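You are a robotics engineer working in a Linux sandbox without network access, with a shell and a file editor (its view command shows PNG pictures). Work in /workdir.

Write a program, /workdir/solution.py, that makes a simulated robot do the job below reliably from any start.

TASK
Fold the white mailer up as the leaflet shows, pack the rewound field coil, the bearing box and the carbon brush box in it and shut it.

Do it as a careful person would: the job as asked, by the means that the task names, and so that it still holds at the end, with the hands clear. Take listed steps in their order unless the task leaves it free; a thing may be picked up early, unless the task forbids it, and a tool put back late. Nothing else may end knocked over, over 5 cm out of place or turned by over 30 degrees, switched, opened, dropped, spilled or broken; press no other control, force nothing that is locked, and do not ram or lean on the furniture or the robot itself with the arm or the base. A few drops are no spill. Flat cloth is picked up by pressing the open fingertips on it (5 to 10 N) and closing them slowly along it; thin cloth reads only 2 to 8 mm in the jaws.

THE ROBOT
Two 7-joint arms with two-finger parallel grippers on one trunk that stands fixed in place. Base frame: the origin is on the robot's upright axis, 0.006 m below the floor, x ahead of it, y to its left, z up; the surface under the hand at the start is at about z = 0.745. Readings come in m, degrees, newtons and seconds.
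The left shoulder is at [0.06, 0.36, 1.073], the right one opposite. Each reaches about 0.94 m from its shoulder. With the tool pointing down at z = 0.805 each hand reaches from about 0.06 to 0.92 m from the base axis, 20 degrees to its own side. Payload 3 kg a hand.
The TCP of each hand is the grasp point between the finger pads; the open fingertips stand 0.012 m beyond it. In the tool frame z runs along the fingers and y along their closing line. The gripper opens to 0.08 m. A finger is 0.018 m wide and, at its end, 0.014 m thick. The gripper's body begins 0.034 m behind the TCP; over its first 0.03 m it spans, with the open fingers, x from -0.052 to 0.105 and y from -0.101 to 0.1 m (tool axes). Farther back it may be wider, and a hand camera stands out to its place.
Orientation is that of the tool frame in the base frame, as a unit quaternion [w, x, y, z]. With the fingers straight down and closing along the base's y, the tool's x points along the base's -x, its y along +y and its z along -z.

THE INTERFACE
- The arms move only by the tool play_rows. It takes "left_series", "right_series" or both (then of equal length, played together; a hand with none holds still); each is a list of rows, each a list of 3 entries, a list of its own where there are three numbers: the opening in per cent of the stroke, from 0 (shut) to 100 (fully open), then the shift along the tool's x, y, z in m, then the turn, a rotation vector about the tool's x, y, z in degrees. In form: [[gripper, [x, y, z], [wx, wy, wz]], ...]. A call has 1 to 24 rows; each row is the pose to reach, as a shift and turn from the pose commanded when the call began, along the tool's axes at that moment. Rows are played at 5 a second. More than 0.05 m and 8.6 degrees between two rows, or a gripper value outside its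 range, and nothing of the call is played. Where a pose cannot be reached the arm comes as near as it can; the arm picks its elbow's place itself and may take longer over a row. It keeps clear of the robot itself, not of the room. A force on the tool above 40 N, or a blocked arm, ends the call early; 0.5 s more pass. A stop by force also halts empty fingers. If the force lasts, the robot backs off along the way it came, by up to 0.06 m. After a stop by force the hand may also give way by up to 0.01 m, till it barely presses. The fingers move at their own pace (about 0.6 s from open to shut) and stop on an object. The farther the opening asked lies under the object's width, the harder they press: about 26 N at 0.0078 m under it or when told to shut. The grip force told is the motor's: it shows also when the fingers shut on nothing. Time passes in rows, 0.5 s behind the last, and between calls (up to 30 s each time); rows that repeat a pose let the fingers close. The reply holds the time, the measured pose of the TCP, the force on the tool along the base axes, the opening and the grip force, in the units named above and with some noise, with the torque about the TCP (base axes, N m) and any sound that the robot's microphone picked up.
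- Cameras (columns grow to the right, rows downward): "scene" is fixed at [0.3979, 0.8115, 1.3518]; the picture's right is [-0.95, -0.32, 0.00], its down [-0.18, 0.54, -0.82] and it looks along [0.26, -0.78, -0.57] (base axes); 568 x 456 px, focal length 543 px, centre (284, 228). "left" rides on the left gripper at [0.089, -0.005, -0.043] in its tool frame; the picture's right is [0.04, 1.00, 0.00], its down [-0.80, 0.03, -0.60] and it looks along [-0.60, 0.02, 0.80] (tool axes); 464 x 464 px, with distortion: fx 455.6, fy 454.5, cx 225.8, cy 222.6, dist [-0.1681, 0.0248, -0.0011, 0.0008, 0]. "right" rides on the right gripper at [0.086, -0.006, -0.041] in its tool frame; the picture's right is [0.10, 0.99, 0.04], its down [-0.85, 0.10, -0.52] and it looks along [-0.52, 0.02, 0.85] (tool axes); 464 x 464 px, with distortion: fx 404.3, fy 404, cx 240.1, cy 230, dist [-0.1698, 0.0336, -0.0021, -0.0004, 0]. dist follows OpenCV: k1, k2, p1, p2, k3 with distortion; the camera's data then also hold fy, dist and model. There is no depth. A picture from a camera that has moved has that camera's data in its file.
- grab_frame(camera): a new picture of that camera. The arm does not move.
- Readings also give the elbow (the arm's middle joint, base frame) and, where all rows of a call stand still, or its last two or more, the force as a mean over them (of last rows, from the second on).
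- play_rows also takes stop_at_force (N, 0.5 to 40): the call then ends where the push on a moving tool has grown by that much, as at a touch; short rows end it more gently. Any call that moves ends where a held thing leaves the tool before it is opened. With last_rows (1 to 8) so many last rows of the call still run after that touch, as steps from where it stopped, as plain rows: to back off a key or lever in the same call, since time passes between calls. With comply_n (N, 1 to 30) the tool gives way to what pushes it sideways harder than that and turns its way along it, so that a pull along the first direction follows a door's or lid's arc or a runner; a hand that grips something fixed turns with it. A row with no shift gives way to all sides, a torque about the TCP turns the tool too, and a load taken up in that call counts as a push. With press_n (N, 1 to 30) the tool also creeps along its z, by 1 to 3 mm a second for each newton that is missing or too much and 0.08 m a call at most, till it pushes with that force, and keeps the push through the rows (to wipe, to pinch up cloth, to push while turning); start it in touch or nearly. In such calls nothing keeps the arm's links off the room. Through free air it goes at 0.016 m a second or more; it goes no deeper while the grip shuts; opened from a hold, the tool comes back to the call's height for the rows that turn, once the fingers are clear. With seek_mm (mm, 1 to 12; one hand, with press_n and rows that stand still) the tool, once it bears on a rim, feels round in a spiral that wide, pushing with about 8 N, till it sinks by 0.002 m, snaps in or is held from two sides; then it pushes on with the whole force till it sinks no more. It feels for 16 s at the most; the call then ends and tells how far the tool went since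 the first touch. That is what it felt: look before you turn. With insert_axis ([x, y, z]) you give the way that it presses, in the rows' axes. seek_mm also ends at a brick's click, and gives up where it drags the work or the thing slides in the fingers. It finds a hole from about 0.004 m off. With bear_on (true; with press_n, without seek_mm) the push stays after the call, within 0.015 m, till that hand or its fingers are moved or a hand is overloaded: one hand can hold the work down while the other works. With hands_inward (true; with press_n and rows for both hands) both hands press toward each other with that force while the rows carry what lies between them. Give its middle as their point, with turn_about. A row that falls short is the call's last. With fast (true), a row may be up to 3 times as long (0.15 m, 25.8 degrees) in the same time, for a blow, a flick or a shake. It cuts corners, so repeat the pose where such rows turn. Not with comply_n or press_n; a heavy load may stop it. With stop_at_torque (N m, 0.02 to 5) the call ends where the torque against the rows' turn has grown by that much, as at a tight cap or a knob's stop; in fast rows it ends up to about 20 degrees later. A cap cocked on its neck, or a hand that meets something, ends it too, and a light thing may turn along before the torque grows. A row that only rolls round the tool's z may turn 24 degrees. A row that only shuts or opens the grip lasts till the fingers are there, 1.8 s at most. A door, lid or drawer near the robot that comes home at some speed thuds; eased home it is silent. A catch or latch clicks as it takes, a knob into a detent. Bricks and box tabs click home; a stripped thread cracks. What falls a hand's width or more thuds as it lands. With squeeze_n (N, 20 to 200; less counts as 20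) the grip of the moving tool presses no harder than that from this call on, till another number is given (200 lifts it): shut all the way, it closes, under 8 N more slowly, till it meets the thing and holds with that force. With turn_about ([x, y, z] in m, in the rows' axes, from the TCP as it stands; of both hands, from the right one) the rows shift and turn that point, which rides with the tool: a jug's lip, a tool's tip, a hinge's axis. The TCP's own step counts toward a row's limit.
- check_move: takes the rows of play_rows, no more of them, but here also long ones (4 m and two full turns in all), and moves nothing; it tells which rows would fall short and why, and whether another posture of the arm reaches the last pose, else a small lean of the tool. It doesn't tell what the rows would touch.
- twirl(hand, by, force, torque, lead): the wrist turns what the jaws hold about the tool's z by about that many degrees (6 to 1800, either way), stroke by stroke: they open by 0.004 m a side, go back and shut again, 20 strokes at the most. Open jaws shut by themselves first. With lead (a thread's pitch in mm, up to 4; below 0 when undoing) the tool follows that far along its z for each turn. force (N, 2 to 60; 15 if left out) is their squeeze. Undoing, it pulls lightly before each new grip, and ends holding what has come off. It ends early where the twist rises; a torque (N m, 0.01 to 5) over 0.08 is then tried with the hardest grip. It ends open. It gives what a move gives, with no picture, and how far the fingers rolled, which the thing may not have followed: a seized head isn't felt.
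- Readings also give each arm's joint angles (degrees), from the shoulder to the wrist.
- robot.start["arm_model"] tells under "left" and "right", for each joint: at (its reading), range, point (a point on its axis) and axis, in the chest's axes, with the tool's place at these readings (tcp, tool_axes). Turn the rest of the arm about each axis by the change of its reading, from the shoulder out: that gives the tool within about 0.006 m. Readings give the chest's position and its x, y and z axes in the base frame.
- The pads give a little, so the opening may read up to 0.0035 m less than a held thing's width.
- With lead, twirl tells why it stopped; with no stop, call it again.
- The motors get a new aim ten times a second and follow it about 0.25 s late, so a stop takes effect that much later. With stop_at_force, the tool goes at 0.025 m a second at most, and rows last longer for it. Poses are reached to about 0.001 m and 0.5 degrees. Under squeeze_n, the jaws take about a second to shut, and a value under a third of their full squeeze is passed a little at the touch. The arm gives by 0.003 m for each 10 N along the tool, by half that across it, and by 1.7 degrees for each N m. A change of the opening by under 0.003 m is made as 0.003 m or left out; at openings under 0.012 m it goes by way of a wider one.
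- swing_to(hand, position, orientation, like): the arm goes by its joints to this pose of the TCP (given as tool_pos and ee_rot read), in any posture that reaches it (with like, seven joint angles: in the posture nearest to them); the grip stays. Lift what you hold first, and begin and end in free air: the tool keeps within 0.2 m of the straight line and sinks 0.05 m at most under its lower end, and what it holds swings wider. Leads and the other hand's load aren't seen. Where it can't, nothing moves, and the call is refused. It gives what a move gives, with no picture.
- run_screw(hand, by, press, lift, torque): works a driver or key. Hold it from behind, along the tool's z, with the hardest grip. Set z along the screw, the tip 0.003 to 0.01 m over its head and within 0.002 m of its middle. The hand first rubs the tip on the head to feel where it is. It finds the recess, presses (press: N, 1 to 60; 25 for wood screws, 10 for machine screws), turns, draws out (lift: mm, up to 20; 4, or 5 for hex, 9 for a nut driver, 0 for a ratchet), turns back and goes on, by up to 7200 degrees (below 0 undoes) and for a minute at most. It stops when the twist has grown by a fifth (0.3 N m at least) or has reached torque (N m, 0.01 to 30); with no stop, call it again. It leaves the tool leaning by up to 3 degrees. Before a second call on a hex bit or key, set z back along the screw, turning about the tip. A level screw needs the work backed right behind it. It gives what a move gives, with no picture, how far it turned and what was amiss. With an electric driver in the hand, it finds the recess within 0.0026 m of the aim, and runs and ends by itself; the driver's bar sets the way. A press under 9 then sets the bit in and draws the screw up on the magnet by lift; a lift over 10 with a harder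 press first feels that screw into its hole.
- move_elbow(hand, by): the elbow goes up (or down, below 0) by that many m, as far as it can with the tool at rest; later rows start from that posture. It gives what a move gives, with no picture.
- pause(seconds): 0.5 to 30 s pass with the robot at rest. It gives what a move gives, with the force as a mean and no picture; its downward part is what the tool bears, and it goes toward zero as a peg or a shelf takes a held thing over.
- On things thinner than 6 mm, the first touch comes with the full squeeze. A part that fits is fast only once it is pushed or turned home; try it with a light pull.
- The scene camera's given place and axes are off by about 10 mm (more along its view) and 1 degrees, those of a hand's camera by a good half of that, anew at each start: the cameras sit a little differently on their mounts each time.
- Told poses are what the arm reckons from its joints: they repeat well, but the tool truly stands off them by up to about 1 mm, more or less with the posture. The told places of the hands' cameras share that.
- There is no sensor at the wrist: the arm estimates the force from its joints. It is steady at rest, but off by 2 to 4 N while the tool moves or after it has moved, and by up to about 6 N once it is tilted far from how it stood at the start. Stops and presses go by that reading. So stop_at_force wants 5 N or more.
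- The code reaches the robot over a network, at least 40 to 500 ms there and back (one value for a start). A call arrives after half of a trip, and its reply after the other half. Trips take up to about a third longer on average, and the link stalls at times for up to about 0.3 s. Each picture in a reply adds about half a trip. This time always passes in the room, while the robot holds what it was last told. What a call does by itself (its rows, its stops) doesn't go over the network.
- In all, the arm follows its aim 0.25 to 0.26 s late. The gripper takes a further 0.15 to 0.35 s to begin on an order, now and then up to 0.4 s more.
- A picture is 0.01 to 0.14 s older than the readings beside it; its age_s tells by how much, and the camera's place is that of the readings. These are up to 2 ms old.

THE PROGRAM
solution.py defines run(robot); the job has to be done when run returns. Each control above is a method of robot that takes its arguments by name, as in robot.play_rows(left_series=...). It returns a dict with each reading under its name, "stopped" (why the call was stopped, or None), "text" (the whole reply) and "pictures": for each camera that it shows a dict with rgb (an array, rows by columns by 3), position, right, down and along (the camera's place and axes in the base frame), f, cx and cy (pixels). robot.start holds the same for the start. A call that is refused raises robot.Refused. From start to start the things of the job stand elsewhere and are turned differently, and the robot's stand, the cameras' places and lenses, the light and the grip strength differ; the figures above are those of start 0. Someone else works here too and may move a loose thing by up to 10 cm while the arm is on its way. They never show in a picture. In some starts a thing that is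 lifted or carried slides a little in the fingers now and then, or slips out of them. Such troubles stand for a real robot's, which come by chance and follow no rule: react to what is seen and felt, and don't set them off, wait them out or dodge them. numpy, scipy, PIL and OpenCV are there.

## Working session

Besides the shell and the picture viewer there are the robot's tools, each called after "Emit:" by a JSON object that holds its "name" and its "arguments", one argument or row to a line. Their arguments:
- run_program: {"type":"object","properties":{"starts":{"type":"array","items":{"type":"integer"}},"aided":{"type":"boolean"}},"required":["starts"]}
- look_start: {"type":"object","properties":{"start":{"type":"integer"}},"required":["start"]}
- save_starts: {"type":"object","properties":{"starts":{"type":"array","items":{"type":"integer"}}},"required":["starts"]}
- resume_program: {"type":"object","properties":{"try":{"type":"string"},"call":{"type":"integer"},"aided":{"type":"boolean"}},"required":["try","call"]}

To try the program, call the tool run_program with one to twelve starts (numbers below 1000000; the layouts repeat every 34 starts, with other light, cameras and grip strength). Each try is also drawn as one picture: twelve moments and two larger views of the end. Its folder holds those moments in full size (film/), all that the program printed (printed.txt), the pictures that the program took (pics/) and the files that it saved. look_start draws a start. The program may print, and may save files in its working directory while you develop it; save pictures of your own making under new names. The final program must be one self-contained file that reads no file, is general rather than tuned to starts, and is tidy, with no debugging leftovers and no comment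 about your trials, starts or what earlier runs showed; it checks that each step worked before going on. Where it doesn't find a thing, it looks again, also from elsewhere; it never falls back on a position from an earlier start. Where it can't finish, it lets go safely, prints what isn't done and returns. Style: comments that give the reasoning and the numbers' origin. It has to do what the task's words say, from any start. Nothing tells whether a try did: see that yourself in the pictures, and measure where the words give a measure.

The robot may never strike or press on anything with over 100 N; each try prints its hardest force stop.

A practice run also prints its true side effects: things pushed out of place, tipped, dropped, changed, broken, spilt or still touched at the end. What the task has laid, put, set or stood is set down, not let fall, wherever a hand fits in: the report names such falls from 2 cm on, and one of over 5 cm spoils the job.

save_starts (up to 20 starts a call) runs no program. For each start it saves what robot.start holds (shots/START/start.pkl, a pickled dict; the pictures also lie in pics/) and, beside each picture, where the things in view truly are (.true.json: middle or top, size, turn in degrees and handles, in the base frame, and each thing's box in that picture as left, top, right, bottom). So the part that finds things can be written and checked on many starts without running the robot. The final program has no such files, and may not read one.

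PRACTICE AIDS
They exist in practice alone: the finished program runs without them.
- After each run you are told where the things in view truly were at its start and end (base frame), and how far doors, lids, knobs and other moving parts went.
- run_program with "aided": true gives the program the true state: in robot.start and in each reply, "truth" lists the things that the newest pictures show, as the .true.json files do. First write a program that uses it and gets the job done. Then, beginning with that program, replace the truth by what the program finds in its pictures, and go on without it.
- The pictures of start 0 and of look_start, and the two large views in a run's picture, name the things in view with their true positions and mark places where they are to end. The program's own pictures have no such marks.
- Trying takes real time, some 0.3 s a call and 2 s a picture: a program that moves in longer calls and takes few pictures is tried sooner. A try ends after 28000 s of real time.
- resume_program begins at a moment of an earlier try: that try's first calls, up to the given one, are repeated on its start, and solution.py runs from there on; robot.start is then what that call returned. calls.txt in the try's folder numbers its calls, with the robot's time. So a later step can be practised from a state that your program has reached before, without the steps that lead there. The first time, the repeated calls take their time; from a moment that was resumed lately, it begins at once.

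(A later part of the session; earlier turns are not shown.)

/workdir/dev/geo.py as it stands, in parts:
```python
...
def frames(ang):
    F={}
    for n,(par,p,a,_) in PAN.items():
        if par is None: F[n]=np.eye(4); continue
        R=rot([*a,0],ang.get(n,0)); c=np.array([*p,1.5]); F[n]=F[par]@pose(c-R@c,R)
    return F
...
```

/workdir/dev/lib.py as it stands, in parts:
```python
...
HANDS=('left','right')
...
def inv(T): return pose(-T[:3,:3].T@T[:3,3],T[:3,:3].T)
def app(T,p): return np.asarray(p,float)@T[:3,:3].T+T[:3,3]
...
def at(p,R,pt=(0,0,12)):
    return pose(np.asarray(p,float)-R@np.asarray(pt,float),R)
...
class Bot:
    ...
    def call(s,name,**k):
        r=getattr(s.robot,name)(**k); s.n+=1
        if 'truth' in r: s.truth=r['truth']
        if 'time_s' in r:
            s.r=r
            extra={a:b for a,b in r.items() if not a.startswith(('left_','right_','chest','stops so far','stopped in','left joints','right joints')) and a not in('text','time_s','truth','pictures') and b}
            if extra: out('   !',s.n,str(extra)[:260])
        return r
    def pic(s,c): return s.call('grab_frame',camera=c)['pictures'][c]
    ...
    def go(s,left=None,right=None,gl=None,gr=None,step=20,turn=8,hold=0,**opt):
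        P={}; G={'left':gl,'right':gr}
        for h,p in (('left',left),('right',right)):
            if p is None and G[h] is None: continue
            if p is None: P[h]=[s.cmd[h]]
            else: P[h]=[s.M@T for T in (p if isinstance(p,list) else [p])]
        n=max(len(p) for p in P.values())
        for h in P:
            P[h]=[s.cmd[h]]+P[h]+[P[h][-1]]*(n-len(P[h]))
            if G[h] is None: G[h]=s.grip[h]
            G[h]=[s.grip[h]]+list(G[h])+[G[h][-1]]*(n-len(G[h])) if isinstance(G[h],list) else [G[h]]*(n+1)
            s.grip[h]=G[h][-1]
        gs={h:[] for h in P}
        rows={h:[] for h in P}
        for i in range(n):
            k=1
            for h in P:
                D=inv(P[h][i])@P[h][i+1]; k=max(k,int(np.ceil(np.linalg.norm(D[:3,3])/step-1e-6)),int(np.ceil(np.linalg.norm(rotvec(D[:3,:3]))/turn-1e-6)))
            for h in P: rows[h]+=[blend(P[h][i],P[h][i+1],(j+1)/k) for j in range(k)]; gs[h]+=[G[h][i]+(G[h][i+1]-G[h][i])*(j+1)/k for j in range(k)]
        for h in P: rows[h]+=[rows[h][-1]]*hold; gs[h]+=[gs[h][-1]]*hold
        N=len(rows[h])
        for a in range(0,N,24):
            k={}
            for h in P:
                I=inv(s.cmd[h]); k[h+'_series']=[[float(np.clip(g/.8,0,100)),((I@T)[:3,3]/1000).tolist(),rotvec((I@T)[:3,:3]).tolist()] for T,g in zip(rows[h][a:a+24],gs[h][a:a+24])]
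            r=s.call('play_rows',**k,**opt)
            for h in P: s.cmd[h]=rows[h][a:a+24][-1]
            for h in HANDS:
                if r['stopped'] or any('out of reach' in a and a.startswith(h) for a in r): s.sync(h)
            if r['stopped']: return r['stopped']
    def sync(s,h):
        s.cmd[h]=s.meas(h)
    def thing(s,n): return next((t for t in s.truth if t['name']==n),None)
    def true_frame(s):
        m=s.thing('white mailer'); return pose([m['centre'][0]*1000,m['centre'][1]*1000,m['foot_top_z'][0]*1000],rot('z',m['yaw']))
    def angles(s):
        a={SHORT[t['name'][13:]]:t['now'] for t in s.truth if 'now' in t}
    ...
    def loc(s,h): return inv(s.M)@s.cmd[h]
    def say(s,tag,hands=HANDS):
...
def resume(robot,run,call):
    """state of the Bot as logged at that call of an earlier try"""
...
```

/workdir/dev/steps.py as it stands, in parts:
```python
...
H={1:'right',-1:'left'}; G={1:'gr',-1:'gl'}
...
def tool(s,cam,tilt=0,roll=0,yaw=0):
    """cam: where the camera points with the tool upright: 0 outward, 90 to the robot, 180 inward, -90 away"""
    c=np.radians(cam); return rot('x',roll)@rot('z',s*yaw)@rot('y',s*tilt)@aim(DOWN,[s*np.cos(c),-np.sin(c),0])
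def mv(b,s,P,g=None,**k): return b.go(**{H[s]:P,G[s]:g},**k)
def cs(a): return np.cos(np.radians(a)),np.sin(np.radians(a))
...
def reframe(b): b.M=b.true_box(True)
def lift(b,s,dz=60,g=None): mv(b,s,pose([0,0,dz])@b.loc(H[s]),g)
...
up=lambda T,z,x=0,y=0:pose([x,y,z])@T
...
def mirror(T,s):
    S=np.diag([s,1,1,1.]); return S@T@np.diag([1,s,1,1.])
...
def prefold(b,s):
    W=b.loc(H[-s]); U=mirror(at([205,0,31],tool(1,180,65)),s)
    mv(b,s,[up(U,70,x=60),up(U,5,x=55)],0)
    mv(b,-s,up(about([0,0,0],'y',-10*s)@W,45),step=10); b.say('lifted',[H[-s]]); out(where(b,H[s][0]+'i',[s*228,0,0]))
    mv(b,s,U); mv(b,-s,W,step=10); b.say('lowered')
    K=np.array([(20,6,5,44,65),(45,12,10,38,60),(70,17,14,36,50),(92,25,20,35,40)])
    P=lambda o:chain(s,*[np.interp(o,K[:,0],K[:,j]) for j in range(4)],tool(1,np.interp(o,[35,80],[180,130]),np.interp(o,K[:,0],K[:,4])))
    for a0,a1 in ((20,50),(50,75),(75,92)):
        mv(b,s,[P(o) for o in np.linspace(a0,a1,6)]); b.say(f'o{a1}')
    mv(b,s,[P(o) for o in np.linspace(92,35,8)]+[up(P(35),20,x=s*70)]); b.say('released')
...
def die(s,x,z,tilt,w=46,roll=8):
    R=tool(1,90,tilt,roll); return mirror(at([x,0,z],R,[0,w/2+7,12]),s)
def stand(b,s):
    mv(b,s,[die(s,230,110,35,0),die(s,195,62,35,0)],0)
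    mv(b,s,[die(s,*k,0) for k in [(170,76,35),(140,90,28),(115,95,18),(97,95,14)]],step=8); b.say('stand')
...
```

```bash
cd /workdir; python3 - <<'E'
s=open('dev/lib.py').read()
s=s.replace("""            r=s.call('play_rows',**k,**opt)
            for h in P: s.cmd[h]=rows[h][a:a+24][-1]
""","""            r=s.call('play_rows',**k,**opt)
            for h in P: s.cmd[h]=rows[h][a:a+24][-1]
            if r['stopped'] and 'held thing left' in r['stopped']:
                import re
                i=min(N-1,a+int(re.search(r'row (\\d+)',r['stopped']).group(1))-1); I=inv(s.M); k={}
                for h in HANDS:
                    k[h]=[I@T for T in rows[h][i:]] if h in P else [I@s.cmd[h]]
                    if h in P: k['g'+h[0]]=gs[h][i:]; s.grip[h]=gs[h][i]
                    s.sync(h)
                return s.go(**k,step=step,turn=turn,**opt)
""")
open('dev/lib.py','w').write(s)
E
cat >> dev/steps.py <<'E'
def vdie(s,w,t,d,x=99.5,dz=0): return mirror(at([x,0,65+dz],tool(1,90,t,8),[0,-w/2,12-d]),s)
E
cat > solution.py <<'E'
import sys; sys.path.insert(0,'/workdir/dev')
from steps import *
def run(robot):
    b=resume(robot,27,77)
    mv(b,1,vdie(1,46,-12,35,104)); b.say('down')
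    for w,x in ((38,103),(32,102),(27,101),(23,100.5),(19,100),(16,100)):
        mv(b,1,vdie(1,w,-12,36,x),w,hold=2); b.say(f'w{w}')
    for dz in (-2,-4,-6,-8):
        mv(b,1,vdie(1,16,-12,36,100,dz)); b.say(f'dz{dz}',['right'])
    b.pic('scene')
    mv(b,1,None,40,hold=2); b.say('open'); lift(b,-1,40); b.say('left off'); lift(b,1,100); b.say('right off'); b.pic('right')
E
```

```text
(no output)
```

Emit:
{"name": "resume_program", "arguments": {
  "try": "027_start3",
  "call": 77,
  "aided": true
}}

```text
start 3: the program ran to its end; ended at 195 s after 17 calls; force stops 0; side effects: none; picture: runs/028_start3/film.png
truly, at the start (base frame, m): white mailer middle [0.573, 0.029, 0.738], turned -86.0 degrees; rewound field coil middle [0.665, 0.396, 0.746], turned -65.0 degrees; white mailer inside top [0.577, 0.029, 0.739], turned -86.0 degrees; bearing box middle [0.654, -0.335, 0.745], turned 16.0 degrees; carbon brush box middle [0.542, -0.275, 0.745], turned -79.0 degrees; white mailer left inner wall middle [0.56, 0.228, 0.738], turned to 0.0 degrees (shut 90.0, open 0.0); white mailer left wall top middle [0.562, 0.193, 0.738], turned to 0.0 degrees (shut 90.0, open 0.0); white mailer left outer wall middle [0.565, 0.159, 0.738], turned to 0.0 degrees (shut 90.0, open 0.0); white mailer left front ear middle [0.474, 0.145, 0.738], turned to -0.0 degrees (shut 90.0, open 0.0); white mailer left back ear middle [0.657, 0.157, 0.738], turned to 0.0 degrees (shut 90.0, open 0.0); white mailer right inner wall middle [0.587, -0.17, 0.738], turned to 0.0 degrees (shut 90.0, open 0.0); white mailer right wall top middle [0.585, -0.136, 0.738], turned to 0.0 degrees (shut 90.0, open 0.0); white mailer right outer wall middle [0.582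, -0.101, 0.738], turned to 0.0 degrees (shut 90.0, open 0.0); white mailer right front ear middle [0.49, -0.099, 0.738], turned to -0.0 degrees (shut 90.0, open 0.0); white mailer right back ear middle [0.673, -0.087, 0.738], turned to 0.0 degrees (shut 90.0, open 0.0); white mailer left lid wing middle [0.751, 0.152, 0.738], turned to 0.0 degrees (shut 90.0, open 0.0)
truly, at the end (base frame, m): white mailer middle [0.501, 0.012, 0.738], turned -87.0 degrees; rewound field coil middle [0.665, 0.396, 0.746], turned -65.0 degrees; white mailer inside top [0.505, 0.012, 0.739], turned -87.0 degrees; bearing box middle [0.654, -0.335, 0.745], turned 16.0 degrees; carbon brush box middle [0.54, -0.217, 0.745], turned -87.0 degrees; white mailer right inner wall middle [0.506, -0.099, 0.807], turned to 56.7 degrees (shut 90.0, open 0.0); white mailer left back ear middle [0.55, 0.124, 0.775], turned to 58.4 degrees (shut 90.0, open 0.0); white mailer left front ear middle [0.443, 0.121, 0.774], turned to 53.4 degrees (shut 90.0, open 0.0); white mailer left outer wall middle [0.495, 0.142, 0.738], turned to 0.1 degrees (shut 90.0, open 0.0); white mailer right wall top middle [0.507, -0.127, 0.789], turned to 47.0 degrees (shut 90.0, open 0.0); white mailer right back ear middle [0.558, -0.09, 0.776], turned to 69.6 degrees (shut 90.0, open 0.0); white mailer right lid wing middle [0.623, -0.093, 0.848], turned to -0.6 degrees (shut 90.0, open 0.0); white mailer right outer wall middle [0.506, -0.107, 0.762], turned to 49.5 degrees (shut 90.0, open 0.0); white mailer right front ear middle [0.456, -0.095, 0.776], turned to 69.1 degrees (shut 90.0, open 0.0); white mailer left inner wall middle [0.492, 0.211, 0.739], turned to 1.0 degrees (shut 90.0, open 0.0); white mailer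 lid middle [0.618, 0.017, 0.848], turned to -0.2 degrees (shut 90.0, open 0.0)
truly, parts that move: white mailer left inner wall turns from 90 (shut) to 0 (open) degrees: 0 at the start, 0 to 1.3 on the way, 1 at the end; white mailer left wall top turns from 90 (shut) to 0 (open) degrees: 0 at the start, 0 to 0 on the way, 0 at the end; white mailer left outer wall turns from 90 (shut) to 0 (open) degrees: 0 at the start, 0 to 2 on the way, 0.1 at the end; white mailer left front ear turns from 90 (shut) to 0 (open) degrees: -0 at the start, -0 to 66.9 on the way, 53.4 at the end; white mailer left back ear turns from 90 (shut) to 0 (open) degrees: 0 at the start, 0 to 70.6 on the way, 58.4 at the end; white mailer right inner wall turns from 90 (shut) to 0 (open) degrees: 0 at the start, 0 to 104.9 on the way, 56.7 at the end; white mailer right wall top turns from 90 (shut) to 0 (open) degrees: 0 at the start, 0 to 98.7 on the way, 47 at the end; white mailer right outer wall turns from 90 (shut) to 0 (open) degrees: 0 at the start, 0 to 91.3 on the way, 49.5 at the end
```

```bash
cd /workdir; ./last; ./show
```

```text
/workdir/runs/028_start3/
78 down L[-97,2,52 e2.3 F-4,0,10 g5.8/0] R[90,5,27 e1.6 F2,0,3 g43.6/2] box 8,2,0/0,0,0 B=91 F=86 lbe=57 lfe=49 rbe=90 rfe=90 ri=55 ro=90 rt=91
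79 w38 L[-97,2,51 e2.3 F-3,0,10 g5.8/0] R[92,5,27 e0.8 F2,0,2 g38.2/2] box 8,2,0/0,0,0 rt=97
80 w32 L[-97,2,52 e2.5 F-4,0,9 g5.8/0] R[94,5,27 e0.6 F4,0,3 g33.5/1] box 7,2,0/0,0,0 rt=99
   ! 81 {'stopped': 'stopped in row 3 (right hand): the held thing left the tool; the commanded pose is now the measured one'}
82 w27 L[-98,1,52 e2.4 F-4,0,6 g5.8/0] R[95,6,27 e0.4 F1,-1,4 g27.7/2] box 6,2,0/0,0,0 ri=77 rt=84
83 w23 L[-98,1,52 e2.4 F-4,1,7 g5.8/0] R[98,6,28 e0.9 F2,-1,3 g22.3/2] box 5,2,0/0,0,0 lfe=51 ri=91 rt=77
84 w19 L[-98,1,52 e2.3 F-4,1,8 g5.8/0] R[99,5,28 e0.5 F3,-1,3 g19.8/3] box 5,2,0/0,0,1 ri=98 rt=73
85 w16 L[-97,1,52 e2.2 F-4,0,8 g5.8/0] R[100,6,28 e0.6 F2,-1,3 g16.9/4] box 5,2,0/0,0,1 ri=105 rt=70
86 dz-2 R[100,6,28 e1.9 F3,-2,6 g16.9/5] box 5,2,0/0,0,1 
87 dz-4 R[100,6,27 e3.0 F3,-3,9 g17.3/6] box 5,2,0/0,0,1 
88 dz-6 R[100,6,25 e3.0 F4,-2,10 g17.3/6] box 5,2,0/0,0,1 
89 dz-8 R[100,6,24 e3.6 F5,-2,12 g17.6/6] box 5,2,0/0,0,1 
91 open L[-97,1,52 e2.2 F-4,1,7 g5.8/0] R[100,6,24 e3.4 F3,-3,11 g39.6/0] box 5,2,0/0,0,1 
92 left off L[-96,0,90 e0.9 F-2,-1,1 g6.8/0] R[99,5,24 e3.2 F2,-1,10 g39.6/1] box 6,2,0/0,0,1 B=83 F=83 lfe=53 ri=91
93 right off L[-95,0,90 e1.0 F-2,-1,1 g6.8/0] R[100,5,121 e0.4 F0,1,2 g39.6/0] box 14,-6,0/0,0,-1 B=63 F=67 rbe=70 rfe=69 ri=57 ro=50 rt=47
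/workdir/runs/028_start3/ 2
```

```bash
cd /workdir; cat > solution.py <<'E'
import sys; sys.path.insert(0,'/workdir/dev')
from steps import *
def run(robot):
    b=resume(robot,28,85)
    for w,x in ((12.5,102),(9,103)):
        mv(b,1,vdie(1,14,-12,36,x),w,hold=2); b.say(f'w{w}')
    for dz in (-3,-6,-8,-10,-12):
        mv(b,1,vdie(1,14,-12,36,103,dz)); b.say(f'dz{dz}',['right'])
    b.pic('scene')
    mv(b,1,None,40,hold=2); b.say('open'); lift(b,-1,40); b.say('left off'); lift(b,1,100); b.say('right off'); b.pic('right')
E
```

```text
(no output)
```

Emit:
{"name": "resume_program", "arguments": {
  "try": "028_start3",
  "call": 85,
  "aided": true
}}

```text
start 3: the program ran to its end; ended at 200 s after 13 calls; force stops 0; side effects: none; picture: runs/029_start3/film.png
truly, at the start (base frame, m): white mailer middle [0.573, 0.029, 0.738], turned -86.0 degrees; rewound field coil middle [0.665, 0.396, 0.746], turned -65.0 degrees; white mailer inside top [0.577, 0.029, 0.739], turned -86.0 degrees; bearing box middle [0.654, -0.335, 0.745], turned 16.0 degrees; carbon brush box middle [0.542, -0.275, 0.745], turned -79.0 degrees; white mailer left inner wall middle [0.56, 0.228, 0.738], turned to 0.0 degrees (shut 90.0, open 0.0); white mailer left wall top middle [0.562, 0.193, 0.738], turned to 0.0 degrees (shut 90.0, open 0.0); white mailer left outer wall middle [0.565, 0.159, 0.738], turned to 0.0 degrees (shut 90.0, open 0.0); white mailer left front ear middle [0.474, 0.145, 0.738], turned to -0.0 degrees (shut 90.0, open 0.0); white mailer left back ear middle [0.657, 0.157, 0.738], turned to 0.0 degrees (shut 90.0, open 0.0); white mailer right inner wall middle [0.587, -0.17, 0.738], turned to 0.0 degrees (shut 90.0, open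 0.0); white mailer right wall top middle [0.585, -0.136, 0.738], turned to 0.0 degrees (shut 90.0, open 0.0); white mailer right outer wall middle [0.582, -0.101, 0.738], turned to 0.0 degrees (shut 90.0, open 0.0); white mailer right front ear middle [0.49, -0.099, 0.738], turned to -0.0 degrees (shut 90.0, open 0.0); white mailer right back ear middle [0.673, -0.087, 0.738], turned to 0.0 degrees (shut 90.0, open 0.0); white mailer left lid wing middle [0.751, 0.152, 0.738], turned to 0.0 degrees (shut 90.0, open 0.0)
truly, at the end (base frame, m): white mailer middle [0.507, 0.021, 0.738], turned -85.0 degrees; rewound field coil middle [0.665, 0.396, 0.746], turned -65.0 degrees; white mailer inside top [0.511, 0.021, 0.739], turned -85.0 degrees; bearing box middle [0.654, -0.335, 0.745], turned 16.0 degrees; carbon brush box middle [0.54, -0.217, 0.745], turned -87.0 degrees; white mailer right lid wing middle [0.576, -0.085, 0.862], turned to -0.6 degrees (shut 90.0, open 0.0); white mailer right wall top middle [0.515, -0.074, 0.802], turned to 79.4 degrees (shut 90.0, open 0.0); white mailer left lid wing middle [0.557, 0.135, 0.862], turned to 1.2 degrees (shut 90.0, open 0.0); white mailer left front ear middle [0.458, 0.128, 0.769], turned to 53.2 degrees (shut 90.0, open 0.0); white mailer left back ear middle [0.536, 0.133, 0.768], turned to 56.8 degrees (shut 90.0, open 0.0); white mailer right inner wall middle [0.515, -0.071, 0.771], turned to 99.8 degrees (shut 90.0, open 0.0); white mailer left outer wall middle [0.497, 0.15, 0.738], turned to 0.3 degrees (shut 90.0, open 0.0); white mailer right outer wall middle [0.515, -0.078, 0.77], turned to 89.7 degrees (shut 90.0, open 0.0); white mailer right front ear middle [0.48, -0.077, 0.769], turned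 to 89.5 degrees (shut 90.0, open 0.0); white mailer right back ear middle [0.548, -0.072, 0.768], turned to 89.6 degrees (shut 90.0, open 0.0); white mailer lid middle [0.566, 0.025, 0.861], turned to -0.3 degrees (shut 90.0, open 0.0)
truly, parts that move: white mailer left inner wall turns from 90 (shut) to 0 (open) degrees: 0 at the start, 0 to 1.3 on the way, 1.2 at the end; white mailer left wall top turns from 90 (shut) to 0 (open) degrees: 0 at the start, 0 to 0 on the way, 0 at the end; white mailer left outer wall turns from 90 (shut) to 0 (open) degrees: 0 at the start, 0 to 0.8 on the way, 0.3 at the end; white mailer left front ear turns from 90 (shut) to 0 (open) degrees: -0 at the start, -0 to 56 on the way, 53.2 at the end; white mailer left back ear turns from 90 (shut) to 0 (open) degrees: 0 at the start, 0 to 63.8 on the way, 56.8 at the end; white mailer right inner wall turns from 90 (shut) to 0 (open) degrees: 0 at the start, 0 to 111.3 on the way, 99.8 at the end; white mailer right wall top turns from 90 (shut) to 0 (open) degrees: 0 at the start, 0 to 98.7 on the way, 79.4 at the end; white mailer right outer wall turns from 90 (shut) to 0 (open) degrees: 0 at the start, 0 to 90.4 on the way, 89.7 at the end
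```

```bash
cd /workdir; ./last; ./show
```

```text
/workdir/runs/029_start3/
   ! 86 {'stopped': 'stopped in row 3 (right hand): the held thing left the tool; the commanded pose is now the measured one'}
87 w12.5 L[-97,1,53 e2.5 F-2,0,6 g6.1/0] R[102,5,30 e1.3 F1,-1,4 g12.2/22] box 5,2,0/0,0,1 B=91 F=86 lbe=58 lfe=52 rbe=90 rfe=90 ri=110 ro=90 rt=70
88 w9 L[-97,1,52 e2.4 F-1,0,6 g6.5/0] R[103,4,29 e1.3 F-3,-1,4 g12.6/16] box 6,1,0/0,0,0 
89 dz-3 R[103,4,28 e3.1 F-2,-3,10 g12.6/16] box 6,1,0/0,0,0 rt=72
90 dz-6 R[103,4,28 e5.8 F0,-6,17 g12.6/16] box 6,1,0/0,0,0 ri=108
   ! 91 {'heard': 'click, click'}
91 dz-8 R[103,4,27 e6.9 F1,-7,21 g12.6/17] box 6,1,0/0,0,0 ri=101 rt=80
92 dz-10 R[103,5,27 e8.0 F1,-8,24 g12.6/17] box 6,1,0/0,0,0 
93 dz-12 R[103,5,25 e8.4 F1,-7,24 g12.6/16] box 6,1,0/0,0,0 
95 open L[-97,1,52 e2.0 F-3,1,5 g6.1/0] R[103,5,25 e7.9 F0,1,3 g40.3/0] box 6,1,0/0,0,1 
96 left off L[-96,0,90 e0.8 F0,0,-1 g6.8/0] R[103,5,24 e7.8 F-1,1,2 g40.3/0] box 6,1,0/0,0,0 lbe=57
97 right off L[-96,0,90 e0.4 F1,1,0 g6.8/0] R[103,5,116 e0.9 F1,-1,2 g40.3/0] box 6,1,0/0,0,1 
/workdir/runs/029_start3/ 2
```

View /workdir/tmp/a.png

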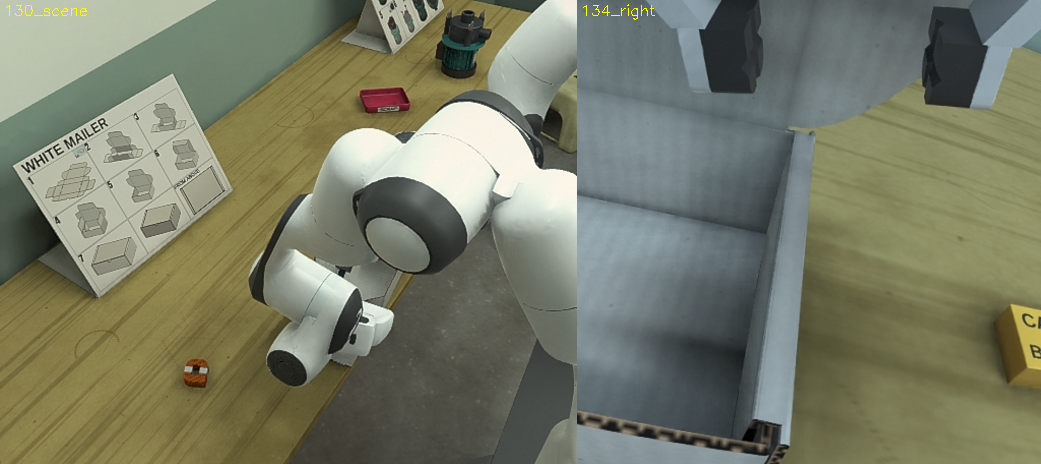

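```bash
cd /workdir
cat >> dev/steps.py <<'E'
def sidegrip(s,y=0): return mirror(at([94.6,y,38],tool(1,90,0,8)),s)
def holdside(b,s):
    mv(b,s,[up(sidegrip(s),50),sidegrip(s)],40); mv(b,s,None,0,hold=2); b.sync(H[s]); b.say('held',[H[s]])
def flatten(b,s):
    P=lambda x,z=42:mirror(at([x,0,z],tool(1,180,60)),s)
    mv(b,s,[P(150,95),P(150)],50)
    for x in (95,75,60): mv(b,s,P(x),step=10); b.say(f'x{x}',[H[s]])
    for w in (60,68,74): mv(b,s,None,w,hold=2); b.say(f'w{w}',[H[s]])
    mv(b,s,None,50,hold=1); mv(b,s,P(150)); b.say('out')
E
cat > solution.py <<'E'
import sys; sys.path.insert(0,'/workdir/dev')
from steps import *
def run(robot):
    b=resume(robot,29,97); reframe(b)
    holdside(b,1)
    flatten(b,-1); b.pic('left')
E
```

```text
(no output)
```

Emit:
{"name": "resume_program", "arguments": {
  "try": "029_start3",
  "call": 97,
  "aided": true
}}

```text
start 3: the program ran to its end; ended at 216 s after 12 calls; force stops 0; side effects: mb box right side is still touched; mb box right inner is still touched; picture: runs/030_start3/film.png
truly, at the start (base frame, m): white mailer middle [0.573, 0.029, 0.738], turned -86.0 degrees; rewound field coil middle [0.665, 0.396, 0.746], turned -65.0 degrees; white mailer inside top [0.577, 0.029, 0.739], turned -86.0 degrees; bearing box middle [0.654, -0.335, 0.745], turned 16.0 degrees; carbon brush box middle [0.542, -0.275, 0.745], turned -79.0 degrees; white mailer left inner wall middle [0.56, 0.228, 0.738], turned to 0.0 degrees (shut 90.0, open 0.0); white mailer left wall top middle [0.562, 0.193, 0.738], turned to 0.0 degrees (shut 90.0, open 0.0); white mailer left outer wall middle [0.565, 0.159, 0.738], turned to 0.0 degrees (shut 90.0, open 0.0); white mailer left front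 ear middle [0.474, 0.145, 0.738], turned to -0.0 degrees (shut 90.0, open 0.0); white mailer left back ear middle [0.657, 0.157, 0.738], turned to 0.0 degrees (shut 90.0, open 0.0); white mailer right inner wall middle [0.587, -0.17, 0.738], turned to 0.0 degrees (shut 90.0, open 0.0); white mailer right wall top middle [0.585, -0.136, 0.738], turned to 0.0 degrees (shut 90.0, open 0.0); white mailer right outer wall middle [0.582, -0.101, 0.738], turned to 0.0 degrees (shut 90.0, open 0.0); white mailer right front ear middle [0.49, -0.099, 0.738], turned to -0.0 degrees (shut 90.0, open 0.0); white mailer right back ear middle [0.673, -0.087, 0.738], turned to 0.0 degrees (shut 90.0, open 0.0); white mailer left lid wing middle [0.751, 0.152, 0.738], turned to 0.0 degrees (shut 90.0, open 0.0)
truly, at the end (base frame, m): white mailer middle [0.508, 0.022, 0.738], turned -86.0 degrees; rewound field coil middle [0.665, 0.396, 0.746], turned -65.0 degrees; white mailer inside top [0.512, 0.022, 0.74], turned -86.0 degrees; white mailer right inner wall middle [0.515, -0.07, 0.772], turned to 101.2 degrees (shut 90.0, open 0.0); white mailer right outer wall middle [0.515, -0.076, 0.77], turned to 89.7 degrees (shut 90.0, open 0.0); white mailer right wall top middle [0.515, -0.073, 0.802], turned to 79.1 degrees (shut 90.0, open 0.0); white mailer right front ear middle [0.479, -0.076, 0.77], turned to 89.6 degrees (shut 90.0, open 0.0); white mailer right back ear middle [0.549, -0.07, 0.769], turned to 89.6 degrees (shut 90.0, open 0.0); white mailer left wall top middle [0.496, 0.186, 0.738], turned to 1.0 degrees (shut 90.0, open 0.0); white mailer left outer wall middle [0.499, 0.152, 0.738], turned to -0.0 degrees (shut 90.0, open 0.0); white mailer left front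 ear middle [0.465, 0.111, 0.77], turned to 95.5 degrees (shut 90.0, open 0.0); white mailer left back ear middle [0.535, 0.117, 0.769], turned to 95.0 degrees (shut 90.0, open 0.0); white mailer left lid wing middle [0.561, 0.137, 0.863], turned to 1.3 degrees (shut 90.0, open 0.0); white mailer front wall middle [0.445, 0.017, 0.769], turned to 87.0 degrees (shut 90.0, open 0.0); white mailer back wall middle [0.57, 0.027, 0.77], turned to 89.5 degrees (shut 90.0, open 0.0); white mailer lid middle [0.569, 0.026, 0.862], turned to 0.2 degrees (shut 90.0, open 0.0)
truly, parts that move: white mailer left inner wall turns from 90 (shut) to 0 (open) degrees: 0 at the start, 0 to 1.2 on the way, 1.1 at the end; white mailer left wall top turns from 90 (shut) to 0 (open) degrees: 0 at the start, 0 to 1 on the way, 1 at the end; white mailer left outer wall turns from 90 (shut) to 0 (open) degrees: 0 at the start, 0 to 0.4 on the way, -0 at the end; white mailer left front ear turns from 90 (shut) to 0 (open) degrees: -0 at the start, -0 to 169.8 on the way, 95.5 at the end; white mailer left back ear turns from 90 (shut) to 0 (open) degrees: 0 at the start, 0 to 172 on the way, 95 at the end; white mailer right inner wall turns from 90 (shut) to 0 (open) degrees: 0 at the start, 0 to 111.3 on the way, 101.2 at the end; white mailer right wall top turns from 90 (shut) to 0 (open) degrees: 0 at the start, 0 to 80 on the way, 79.1 at the end; white mailer right outer wall turns from 90 (shut) to 0 (open) degrees: 0 at the start, 0 to 90.4 on the way, 89.7 at the end
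```

```bash
cd /workdir; ./last; ./show
```

```text
/workdir/runs/030_start3/
99 held R[95,0,37 e0.0 F0,0,1 g9.4/25] box -1,1,0/0,0,0 B=91 F=87 lbe=57 lfe=53 rfe=90 ri=100 ro=90 rt=80
101 x95 L[-96,0,41 e1.0 F-5,0,1 g50.0/0] box 0,1,0/0,0,0 lbe=104 lfe=104
102 x75 L[-77,1,42 e2.2 F-6,0,2 g50.0/0] box 1,1,1/0,0,-1 lbe=135 lfe=136 lw=2
103 x60 L[-63,1,41 e2.8 F-7,0,0 g50.0/0] box -1,3,5/0,2,-1 lbe=147 lfe=153
104 w60 L[-62,1,41 e2.4 F-5,-1,0 g59.8/0] box -1,3,6/1,2,-1 lbe=153 lfe=160
105 w68 L[-62,1,41 e2.0 F-4,-1,0 g66.6/0] box -2,2,6/0,3,-1 lbe=161 lfe=166 lw=-1
106 w74 L[-62,0,41 e2.1 F-4,0,0 g71.6/0] box -2,2,6/1,3,0 B=90 lbe=172 lfe=170 lw=2
108 out L[-150,0,41 e0.8 F-1,-3,0 g48.2/0] R[95,0,37 e0.1 F0,0,2 g9.4/26] box -1,1,1/0,0,0 lbe=95 lfe=96
/workdir/runs/030_start3/ 1
```

```bash
cd /workdir
cat >> dev/steps.py <<'E'
def wallgrip(s,a=90,x=55,r=50,tilt=0):
    c,sn=cs(a); return at([s*x,-61.5-r*c,1.5+r*sn],tool(s,0,tilt,roll=90-a),[0,0,0])
def pinch(b,s,a=75,x=50,tilt=0):
    W=wallgrip(s,a,x,tilt=tilt)
    mv(b,s,[up(W,70),W],60,step=30)
    mv(b,s,None,0,hold=2); b.sync(H[s]); b.say('pinched',[H[s]])
def roll(b,s):
    mv(b,s,[die(s,95,97,10,w) for w in (5,15,30,46)],[15,30,46,46]); b.say('opened')
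    mv(b,s,[die(s,*k,46) for k in [(80,101,5),(62,92,0),(52,73,0),(52,50,0)]],step=8); b.say('roll')
    mv(b,s,vdie(s,46,-12,35,104),step=8); b.say('down')
    for ws in ((38,32,27),(23,19,16),(12,)):
        mv(b,s,[vdie(s,max(w,14),-12,36,np.interp(w,[14,46],[99.5,104])) for w in ws],list(ws),hold=2); b.say(f'w{ws[-1]}')
    for dz in (-5,-8,-11):
        mv(b,s,vdie(s,14,-12,36,99.5,dz)); b.say(f'dz{dz}',[H[s]])
        if 'heard' in b.r: break
    mv(b,s,vdie(s,14,-12,36,99.5,0)); mv(b,s,None,40,hold=2); lift(b,s,70); b.say('off')
E
cat > solution.py <<'E'
import sys; sys.path.insert(0,'/workdir/dev')
from steps import *
def run(robot):
    b=resume(robot,30,108)
    mv(b,1,None,40,hold=2); lift(b,1,70); mv(b,-1,up(b.loc('left'),40,-50))
    pinch(b,1,88,55,25)
    prefold(b,-1)
    stand(b,-1); roll(b,-1); b.pic('left')
E
sed -i 's/mv(b,s,\[up(U,70,x=60),up(U,5,x=55)\],0)/mv(b,s,[up(U,70,x=s*60),up(U,5,x=s*55)],0)/' dev/steps.py
```

```text
(no output)
```

Emit:
{"name": "resume_program", "arguments": {
  "try": "030_start3",
  "call": 108,
  "aided": true
}}

```text
start 3: the program ran to its end; ended at 266 s after 27 calls; force stops 1, the hardest at 48 N; side effects: mb box front is still touched; picture: runs/031_start3/film.png
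truly, at the start (base frame, m): white mailer middle [0.573, 0.029, 0.738], turned -86.0 degrees; rewound field coil middle [0.665, 0.396, 0.746], turned -65.0 degrees; white mailer inside top [0.577, 0.029, 0.739], turned -86.0 degrees; bearing box middle [0.654, -0.335, 0.745], turned 16.0 degrees; carbon brush box middle [0.542, -0.275, 0.745], turned -79.0 degrees; white mailer left inner wall middle [0.56, 0.228, 0.738], turned to 0.0 degrees (shut 90.0, open 0.0); white mailer left wall top middle [0.562, 0.193, 0.738], turned to 0.0 degrees (shut 90.0, open 0.0); white mailer left outer wall middle [0.565, 0.159, 0.738], turned to 0.0 degrees (shut 90.0, open 0.0); white mailer left front ear middle [0.474, 0.145, 0.738], turned to -0.0 degrees (shut 90.0, open 0.0); white mailer left back ear middle [0.657, 0.157, 0.738], turned to 0.0 degrees (shut 90.0, open 0.0); white mailer right inner wall middle [0.587, -0.17, 0.738], turned to 0.0 degrees (shut 90.0, open 0.0); white mailer right wall top middle [0.585, -0.136, 0.738], turned to 0.0 degrees (shut 90.0, open 0.0); white mailer right outer wall middle [0.582, -0.101, 0.738], turned to 0.0 degrees (shut 90.0, open 0.0); white mailer right front ear middle [0.49, -0.099, 0.738], turned to -0.0 degrees (shut 90.0, open 0.0); white mailer right back ear middle [0.673, -0.087, 0.738], turned to 0.0 degrees (shut 90.0, open 0.0); white mailer left lid wing middle [0.751, 0.152, 0.738], turned to 0.0 degrees (shut 90.0, open 0.0)
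truly, at the end (base frame, m): white mailer middle [0.51, 0.013, 0.742], turned -87.0 degrees; rewound field coil middle [0.665, 0.396, 0.746], turned -65.0 degrees; white mailer inside top [0.514, 0.013, 0.744], turned -87.0 degrees; white mailer left wall top middle [0.504, 0.108, 0.806], turned to 80.6 degrees (shut 90.0, open 0.0); white mailer right front ear middle [0.481, -0.084, 0.772], turned to 89.5 degrees (shut 90.0, open 0.0); white mailer front wall middle [0.448, 0.009, 0.772], turned to 88.4 degrees (shut 90.0, open 0.0); white mailer left lid wing middle [0.566, 0.126, 0.867], turned to 2.0 degrees (shut 90.0, open 0.0); white mailer left inner wall middle [0.505, 0.104, 0.776], turned to 98.7 degrees (shut 90.0, open 0.0); white mailer left outer wall middle [0.504, 0.111, 0.774], turned to 89.6 degrees (shut 90.0, open 0.0); white mailer right inner wall middle [0.515, -0.079, 0.775], turned to 100.1 degrees (shut 90.0, open 0.0); white mailer right outer wall middle [0.516, -0.086, 0.773], turned to 89.6 degrees (shut 90.0, open 0.0); white mailer left front ear middle [0.47, 0.106, 0.773], turned to 89.5 degrees (shut 90.0, open 0.0); white mailer lid middle [0.573, 0.016, 0.866], turned to -0.5 degrees (shut 90.0, open 0.0); white mailer back wall middle [0.572, 0.016, 0.774], turned to 88.9 degrees (shut 90.0, open 0.0); white mailer tuck flap middle [0.575, 0.015, 0.953], turned to 0.0 degrees (shut 90.0, open 0.0)
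truly, parts that move: white mailer left inner wall turns from 90 (shut) to 0 (open) degrees: 0 at the start, 0 to 109.4 on the way, 98.7 at the end; white mailer left wall top turns from 90 (shut) to 0 (open) degrees: 0 at the start, 0 to 80.6 on the way, 80.6 at the end; white mailer left outer wall turns from 90 (shut) to 0 (open) degrees: 0 at the start, 0 to 90.5 on the way, 89.6 at the end; white mailer left front ear turns from 90 (shut) to 0 (open) degrees: -0 at the start, -0 to 169.8 on the way, 89.5 at the end; white mailer left back ear turns from 90 (shut) to 0 (open) degrees: 0 at the start, 0 to 172 on the way, 89.5 at the end; white mailer right inner wall turns from 90 (shut) to 0 (open) degrees: 0 at the start, 0 to 101.2 on the way, 100.1 at the end; white mailer right wall top turns from 90 (shut) to 0 (open) degrees: 0 at the start, 0 to 80 on the way, 79.1 at the end; white mailer right outer wall turns from 90 (shut) to 0 (open) degrees: 0 at the start, 0 to 90.4 on the way, 89.6 at the end
```

```bash
cd /workdir; ./last; ./show
```

```text
/workdir/runs/031_start3/
113 pinched R[50,-63,41 e0.0 F2,0,1 g2.9/26] box -1,0,0/0,0,0 B=89 F=88 lbe=95 lfe=95 rbe=90 rfe=90 ri=100 ro=90 rt=79
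115 lifted R[56,-63,76 e0.2 F1,0,0 g2.9/26] box -2,0,46/0,10,0 
[-226.   -0.   87.]
117 lowered L[-205,0,30 e1.1 F-1,-1,1 g0.0/20] R[49,-62,42 e1.7 F-1,0,4 g2.9/26] box -3,1,3/0,1,0 li=6 lo=13
118 o50 L[-160,-10,81 e0.5 F-1,1,0 g0.0/20] R[50,-62,42 e1.3 F1,-1,5 g2.9/27] box -2,1,2/1,1,0 lo=54
119 o75 L[-125,4,99 e14.7 F-24,10,9 g0.0/21] R[55,-62,43 e6.1 F15,-7,10 g4.0/26] box 7,7,12/5,4,-5 F=91 lo=69 lw=-2
   ! 120 {'stopped': 'stopped in row 4 (left hand): the force on the tool passed its limit at 48 N (the readings are from after the stop); the commanded pose is now the measured one'}
120 o92 L[-119,10,103 e0.0 F-2,-2,0 g1.1/2] R[59,-62,45 e0.0 F3,-1,3 g2.9/26] box 6,4,12/1,6,-2 F=89 li=2 lo=73 lw=2
121 released L[-255,1,88 e2.7 F-1,-1,2 g0.0/0] R[57,-62,44 e1.7 F0,-1,0 g2.9/26] box 5,2,7/0,4,-1 B=87 F=88 lo=42
123 stand L[-104,-1,93 e1.1 F-2,0,2 g0.0/0] R[57,-62,44 e1.9 F1,-2,0 g2.9/26] box 6,2,5/0,3,-1 lo=86
124 opened L[-125,0,92 e0.6 F-1,-1,2 g46.4/0] R[57,-62,44 e1.6 F1,-1,0 g2.9/26] box 7,2,6/0,3,-1 
125 roll L[-83,-1,51 e1.2 F-1,-1,5 g46.4/0] R[57,-62,43 e2.1 F1,-1,-2 g2.9/26] box 10,2,2/0,-1,-1 li=27 lo=90
126 down L[-88,4,27 e1.9 F3,-3,7 g46.8/1] R[57,-62,43 e2.3 F-3,0,-1 g2.9/26] box 9,3,2/-1,-1,-1 lbe=92 lfe=92 li=61
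127 w27 L[-89,2,28 e7.0 F15,-5,2 g30.2/7] R[51,-61,44 e7.4 F-15,3,-2 g2.9/26] box 1,2,4/0,1,0 lbe=90 lfe=90 li=67 lo=89
128 w16 L[-95,3,29 e4.9 F12,-4,2 g18.0/6] R[53,-62,43 e5.3 F-11,3,-2 g2.9/26] box 3,2,2/-1,0,0 li=109
129 w12 L[-95,3,30 e5.7 F12,-4,3 g14.0/6] R[53,-61,44 e5.7 F-11,3,-2 g2.9/26] box 3,2,3/-1,1,0 
130 dz-5 L[-95,3,26 e6.4 F11,-4,7 g14.0/5] box 3,2,2/-1,0,0 li=102
   ! 131 {'heard': 'click, click'}
131 dz-8 L[-95,3,24 e6.9 F11,-4,9 g13.7/5] box 3,2,2/-1,0,0 li=100
134 off L[-100,4,98 e1.4 F-1,2,-1 g40.3/0] R[57,-62,44 e1.5 F1,-1,1 g2.9/26] box 8,2,4/1,1,-1 B=89
/workdir/runs/031_start3/ 1
```

```bash
cd /workdir
cat >> dev/steps.py <<'E'
def tuckhold(b,s):
    W=at([s*30,61.5,212],tool(s,0,10))
    mv(b,s,[up(W,50),W],60,step=30); mv(b,s,None,0,hold=2); mv(b,s,up(W,-2.5)); b.say('tuck held',[H[s]])
def wingpose(s,a,w=50,off=0):
    """the front finger on the wing's outer face"""
    R=tool(1,180,80); E=frames({'B':90,'rw':a})['rw']; n=-E[:3,2]
    sg=-np.sign(R[1,1]); C=np.array([[0,sg*y,12] for y in (w/2,w/2+14)]); d=C@R.T@n; k=np.exp(-(d-d.min())/1.5); c=k@C/k.sum()
    return mirror(at(app(E,[87+34,197,0])+n*(off+(R@c)@n-d.min()+1.5*abs(n[0])),R,c),s)
def wingfold(b,s):
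    mv(b,s,[up(wingpose(s,0,50,12),0,x=s*50),wingpose(s,0,50,12)],50); b.say('at wing',[H[s]])
    for a0,a1 in ((0,45),(45,100),(100,155)):
        mv(b,s,[wingpose(s,a) for a in np.linspace(a0,a1,6)]); b.say(f'w{a1}')
    P=lambda w:mirror(at([56,np.interp(w,[6,30,50],[60,62,70]),137],tool(1,180,80)),s)
    mv(b,s,[P(w) for w in (45,35,25,15,6)],[35,25,15,5,0],hold=2); b.say('squeezed')
def wingfree(b,s):
    T=b.loc(H[s]); mv(b,s,up(T,0,y=-12),50,hold=2); mv(b,s,[up(T,0,s*35,-14),up(T,0,s*80,-14)]); b.say('wing free')
E
cat > solution.py <<'E'
import sys; sys.path.insert(0,'/workdir/dev')
from steps import *
def run(robot):
    b=resume(robot,31,134)
    mv(b,1,None,40,hold=2); lift(b,1,70); mv(b,1,[up(b.loc('right'),20,150),at([220,60,140],tool(1,180,80))]); b.pic('right'); reframe(b)
    mv(b,-1,up(b.loc('left'),170,0,-30))
    tuckhold(b,-1)
    wingfold(b,1)
    mv(b,-1,None,50,hold=2); lift(b,-1,50); mv(b,-1,[up(b.loc('left'),0,-150),mirror(at([220,90,160],tool(1,180,80)),-1)])
    wingfold(b,-1); wingfree(b,-1); b.pic('left'); b.say('end')
E
```

```text
(no output)
```

Emit:
{"name": "resume_program", "arguments": {
  "try": "031_start3",
  "call": 134,
  "aided": true
}}

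```text
start 3: the program ran to its end; ended at 312 s after 26 calls; force stops 1, the hardest at 48 N; side effects: none; picture: runs/032_start3/film.png
truly, at the start (base frame, m): white mailer middle [0.573, 0.029, 0.738], turned -86.0 degrees; rewound field coil middle [0.665, 0.396, 0.746], turned -65.0 degrees; white mailer inside top [0.577, 0.029, 0.739], turned -86.0 degrees; bearing box middle [0.654, -0.335, 0.745], turned 16.0 degrees; carbon brush box middle [0.542, -0.275, 0.745], turned -79.0 degrees; white mailer left inner wall middle [0.56, 0.228, 0.738], turned to 0.0 degrees (shut 90.0, open 0.0); white mailer left wall top middle [0.562, 0.193, 0.738], turned to 0.0 degrees (shut 90.0, open 0.0); white mailer left outer wall middle [0.565, 0.159, 0.738], turned to 0.0 degrees (shut 90.0, open 0.0); white mailer left front ear middle [0.474, 0.145, 0.738], turned to -0.0 degrees (shut 90.0, open 0.0); white mailer left back ear middle [0.657, 0.157, 0.738], turned to 0.0 degrees (shut 90.0, open 0.0); white mailer right inner wall middle [0.587, -0.17, 0.738], turned to 0.0 degrees (shut 90.0, open 0.0); white mailer right wall top middle [0.585, -0.136, 0.738], turned to 0.0 degrees (shut 90.0, open 0.0); white mailer right outer wall middle [0.582, -0.101, 0.738], turned to 0.0 degrees (shut 90.0, open 0.0); white mailer right front ear middle [0.49, -0.099, 0.738], turned to -0.0 degrees (shut 90.0, open 0.0); white mailer right back ear middle [0.673, -0.087, 0.738], turned to 0.0 degrees (shut 90.0, open 0.0); white mailer left lid wing middle [0.751, 0.152, 0.738], turned to 0.0 degrees (shut 90.0, open 0.0)
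truly, at the end (base frame, m): white mailer middle [0.483, -0.041, 0.738], turned -74.0 degrees; rewound field coil middle [0.665, 0.396, 0.746], turned -65.0 degrees; white mailer inside top [0.487, -0.04, 0.739], turned -74.0 degrees; bearing box middle [0.654, -0.335, 0.745], turned 16.0 degrees; carbon brush box middle [0.54, -0.217, 0.745], turned -87.0 degrees; white mailer right lid wing middle [0.57, -0.131, 0.862], turned to -1.3 degrees (shut 90.0, open 0.0); white mailer left lid wing middle [0.507, 0.081, 0.862], turned to 4.8 degrees (shut 90.0, open 0.0); white mailer right wall top middle [0.509, -0.132, 0.802], turned to 79.1 degrees (shut 90.0, open 0.0); white mailer right outer wall middle [0.51, -0.136, 0.77], turned to 89.7 degrees (shut 90.0, open 0.0); white mailer right inner wall middle [0.508, -0.129, 0.771], turned to 100.1 degrees (shut 90.0, open 0.0); white mailer left wall top middle [0.457, 0.051, 0.802], turned to 80.6 degrees (shut 90.0, open 0.0); white mailer lid middle [0.539, -0.025, 0.861], turned to 2.1 degrees (shut 90.0, open 0.0); white mailer tuck flap middle [0.536, -0.026, 0.948], turned to -0.4 degrees (shut 90.0, open 0.0); white mailer left outer wall middle [0.456, 0.054, 0.77], turned to 89.6 degrees (shut 90.0, open 0.0); white mailer left inner wall middle [0.458, 0.047, 0.771], turned to 98.7 degrees (shut 90.0, open 0.0); white mailer back wall middle [0.542, -0.024, 0.77], turned to 90.5 degrees (shut 90.0, open 0.0)
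truly, parts that move: white mailer left inner wall turns from 90 (shut) to 0 (open) degrees: 0 at the start, 0 to 109.4 on the way, 98.7 at the end; white mailer left wall top turns from 90 (shut) to 0 (open) degrees: 0 at the start, 0 to 99 on the way, 80.6 at the end; white mailer left outer wall turns from 90 (shut) to 0 (open) degrees: 0 at the start, 0 to 90.5 on the way, 89.6 at the end; white mailer left front ear turns from 90 (shut) to 0 (open) degrees: -0 at the start, -0 to 95.5 on the way, 89.5 at the end; white mailer left back ear turns from 90 (shut) to 0 (open) degrees: 0 at the start, 0 to 95 on the way, 89.6 at the end; white mailer right inner wall turns from 90 (shut) to 0 (open) degrees: 0 at the start, 0 to 101.2 on the way, 100.1 at the end; white mailer right wall top turns from 90 (shut) to 0 (open) degrees: 0 at the start, 0 to 79.1 on the way, 79.1 at the end; white mailer right outer wall turns from 90 (shut) to 0 (open) degrees: 0 at the start, 0 to 89.7 on the way, 89.7 at the end
```

```bash
cd /workdir; ./last; ./show
```

```text
/workdir/runs/032_start3/
   ! 138 {'right hand out of reach, approached as far as the arm can': 'row 2 (row 2: joint 2, 7 at its end (1 is at the shoulder); short by 0.006 m and 8.0 degrees)'}
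143 tuck held L[-27,61,208 e3.7 F-1,0,5 g2.9/26] box -1,-1,0/0,0,-1 B=89 F=89 lbe=90 lt=81 lw=2 rbe=90 rfe=90 ri=100 ro=90 rt=79
   ! 144 {'right hand out of reach, approached as far as the arm can': 'row 1 (row 1: joint 2, 7 at its end (1 is at the shoulder); short by 0.013 m and 7.0 degrees)'}
144 at wing R[202,37,141 e0.0 F0,-1,1 g50.0/0] box -1,-1,0/0,0,0 
   ! 145 {'right hand out of reach, approached as far as the arm can': 'row 1 (row 1: joint 2, 7 at its end (1 is at the shoulder); short by 0.015 m and 7.0 degrees)'}
145 w45 L[-27,61,208 e3.7 F-1,0,5 g2.9/26] R[200,39,141 e0.0 F0,0,0 g50.0/0] box -1,-1,0/0,0,0 
   ! 146 {'right hand out of reach, approached as far as the arm can': 'row 1 (row 1: joint 2, 7 at its end (1 is at the shoulder); short by 0.014 m and 7.0 degrees)'}
146 w100 L[-27,61,208 e3.7 F-1,0,5 g2.9/26] R[198,40,142 e0.0 F-1,-1,0 g50.0/0] box -1,-1,0/0,0,0 
   ! 147 {'right hand out of reach, approached as far as the arm can': 'row 1 (row 1: joint 2, 7 at its end (1 is at the shoulder); short by 0.016 m and 7.0 degrees)'}
147 w155 L[-27,61,208 e3.7 F-2,0,5 g2.9/26] R[195,39,142 e0.0 F0,-2,0 g50.0/0] box -1,-1,0/0,0,0 
   ! 148 {'right hand out of reach, approached as far as the arm can': 'row 1 (row 1: joint 2, 7 at its end (1 is at the shoulder); short by 0.013 m and 4.0 degrees)'}
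148 squeezed L[-27,61,208 e3.7 F-1,0,4 g2.9/26] R[190,40,143 e0.0 F0,-2,-1 g50.0/0] box -1,-1,0/0,0,-1 
153 at wing L[-119,114,135 e2.5 F-1,-2,0 g50.4/0] box -1,-2,0/0,0,0 li=99 lo=90
154 w45 L[-111,77,136 e2.5 F-1,2,1 g50.4/0] R[190,40,143 e0.4 F0,-1,0 g50.0/0] box 8,-13,0/0,0,6 lw=5
155 w100 L[-83,54,134 e2.9 F-2,1,1 g50.4/0] R[190,40,143 e0.5 F0,-1,0 g50.0/0] box 24,-25,0/0,0,12 L=2
156 w155 L[-55,69,135 e3.0 F-1,-1,0 g50.4/0] R[190,40,143 e0.4 F0,-1,0 g50.0/0] box 48,-21,0/0,0,8 
157 squeezed L[-54,59,134 e3.4 F0,2,1 g0.0/20] R[190,40,143 e0.4 F0,-1,-1 g50.0/0] box 50,-23,0/0,0,9 
159 wing free L[-135,46,136 e0.9 F0,0,3 g49.7/0] R[190,40,143 e0.4 F0,-1,0 g50.0/0] box 52,-30,0/0,0,13 
160 end L[-135,46,136 e0.9 F0,0,3 g49.7/0] R[190,40,143 e0.4 F0,-1,0 g50.0/0] box 52,-30,0/0,0,13 
/workdir/runs/032_start3/ 2
```

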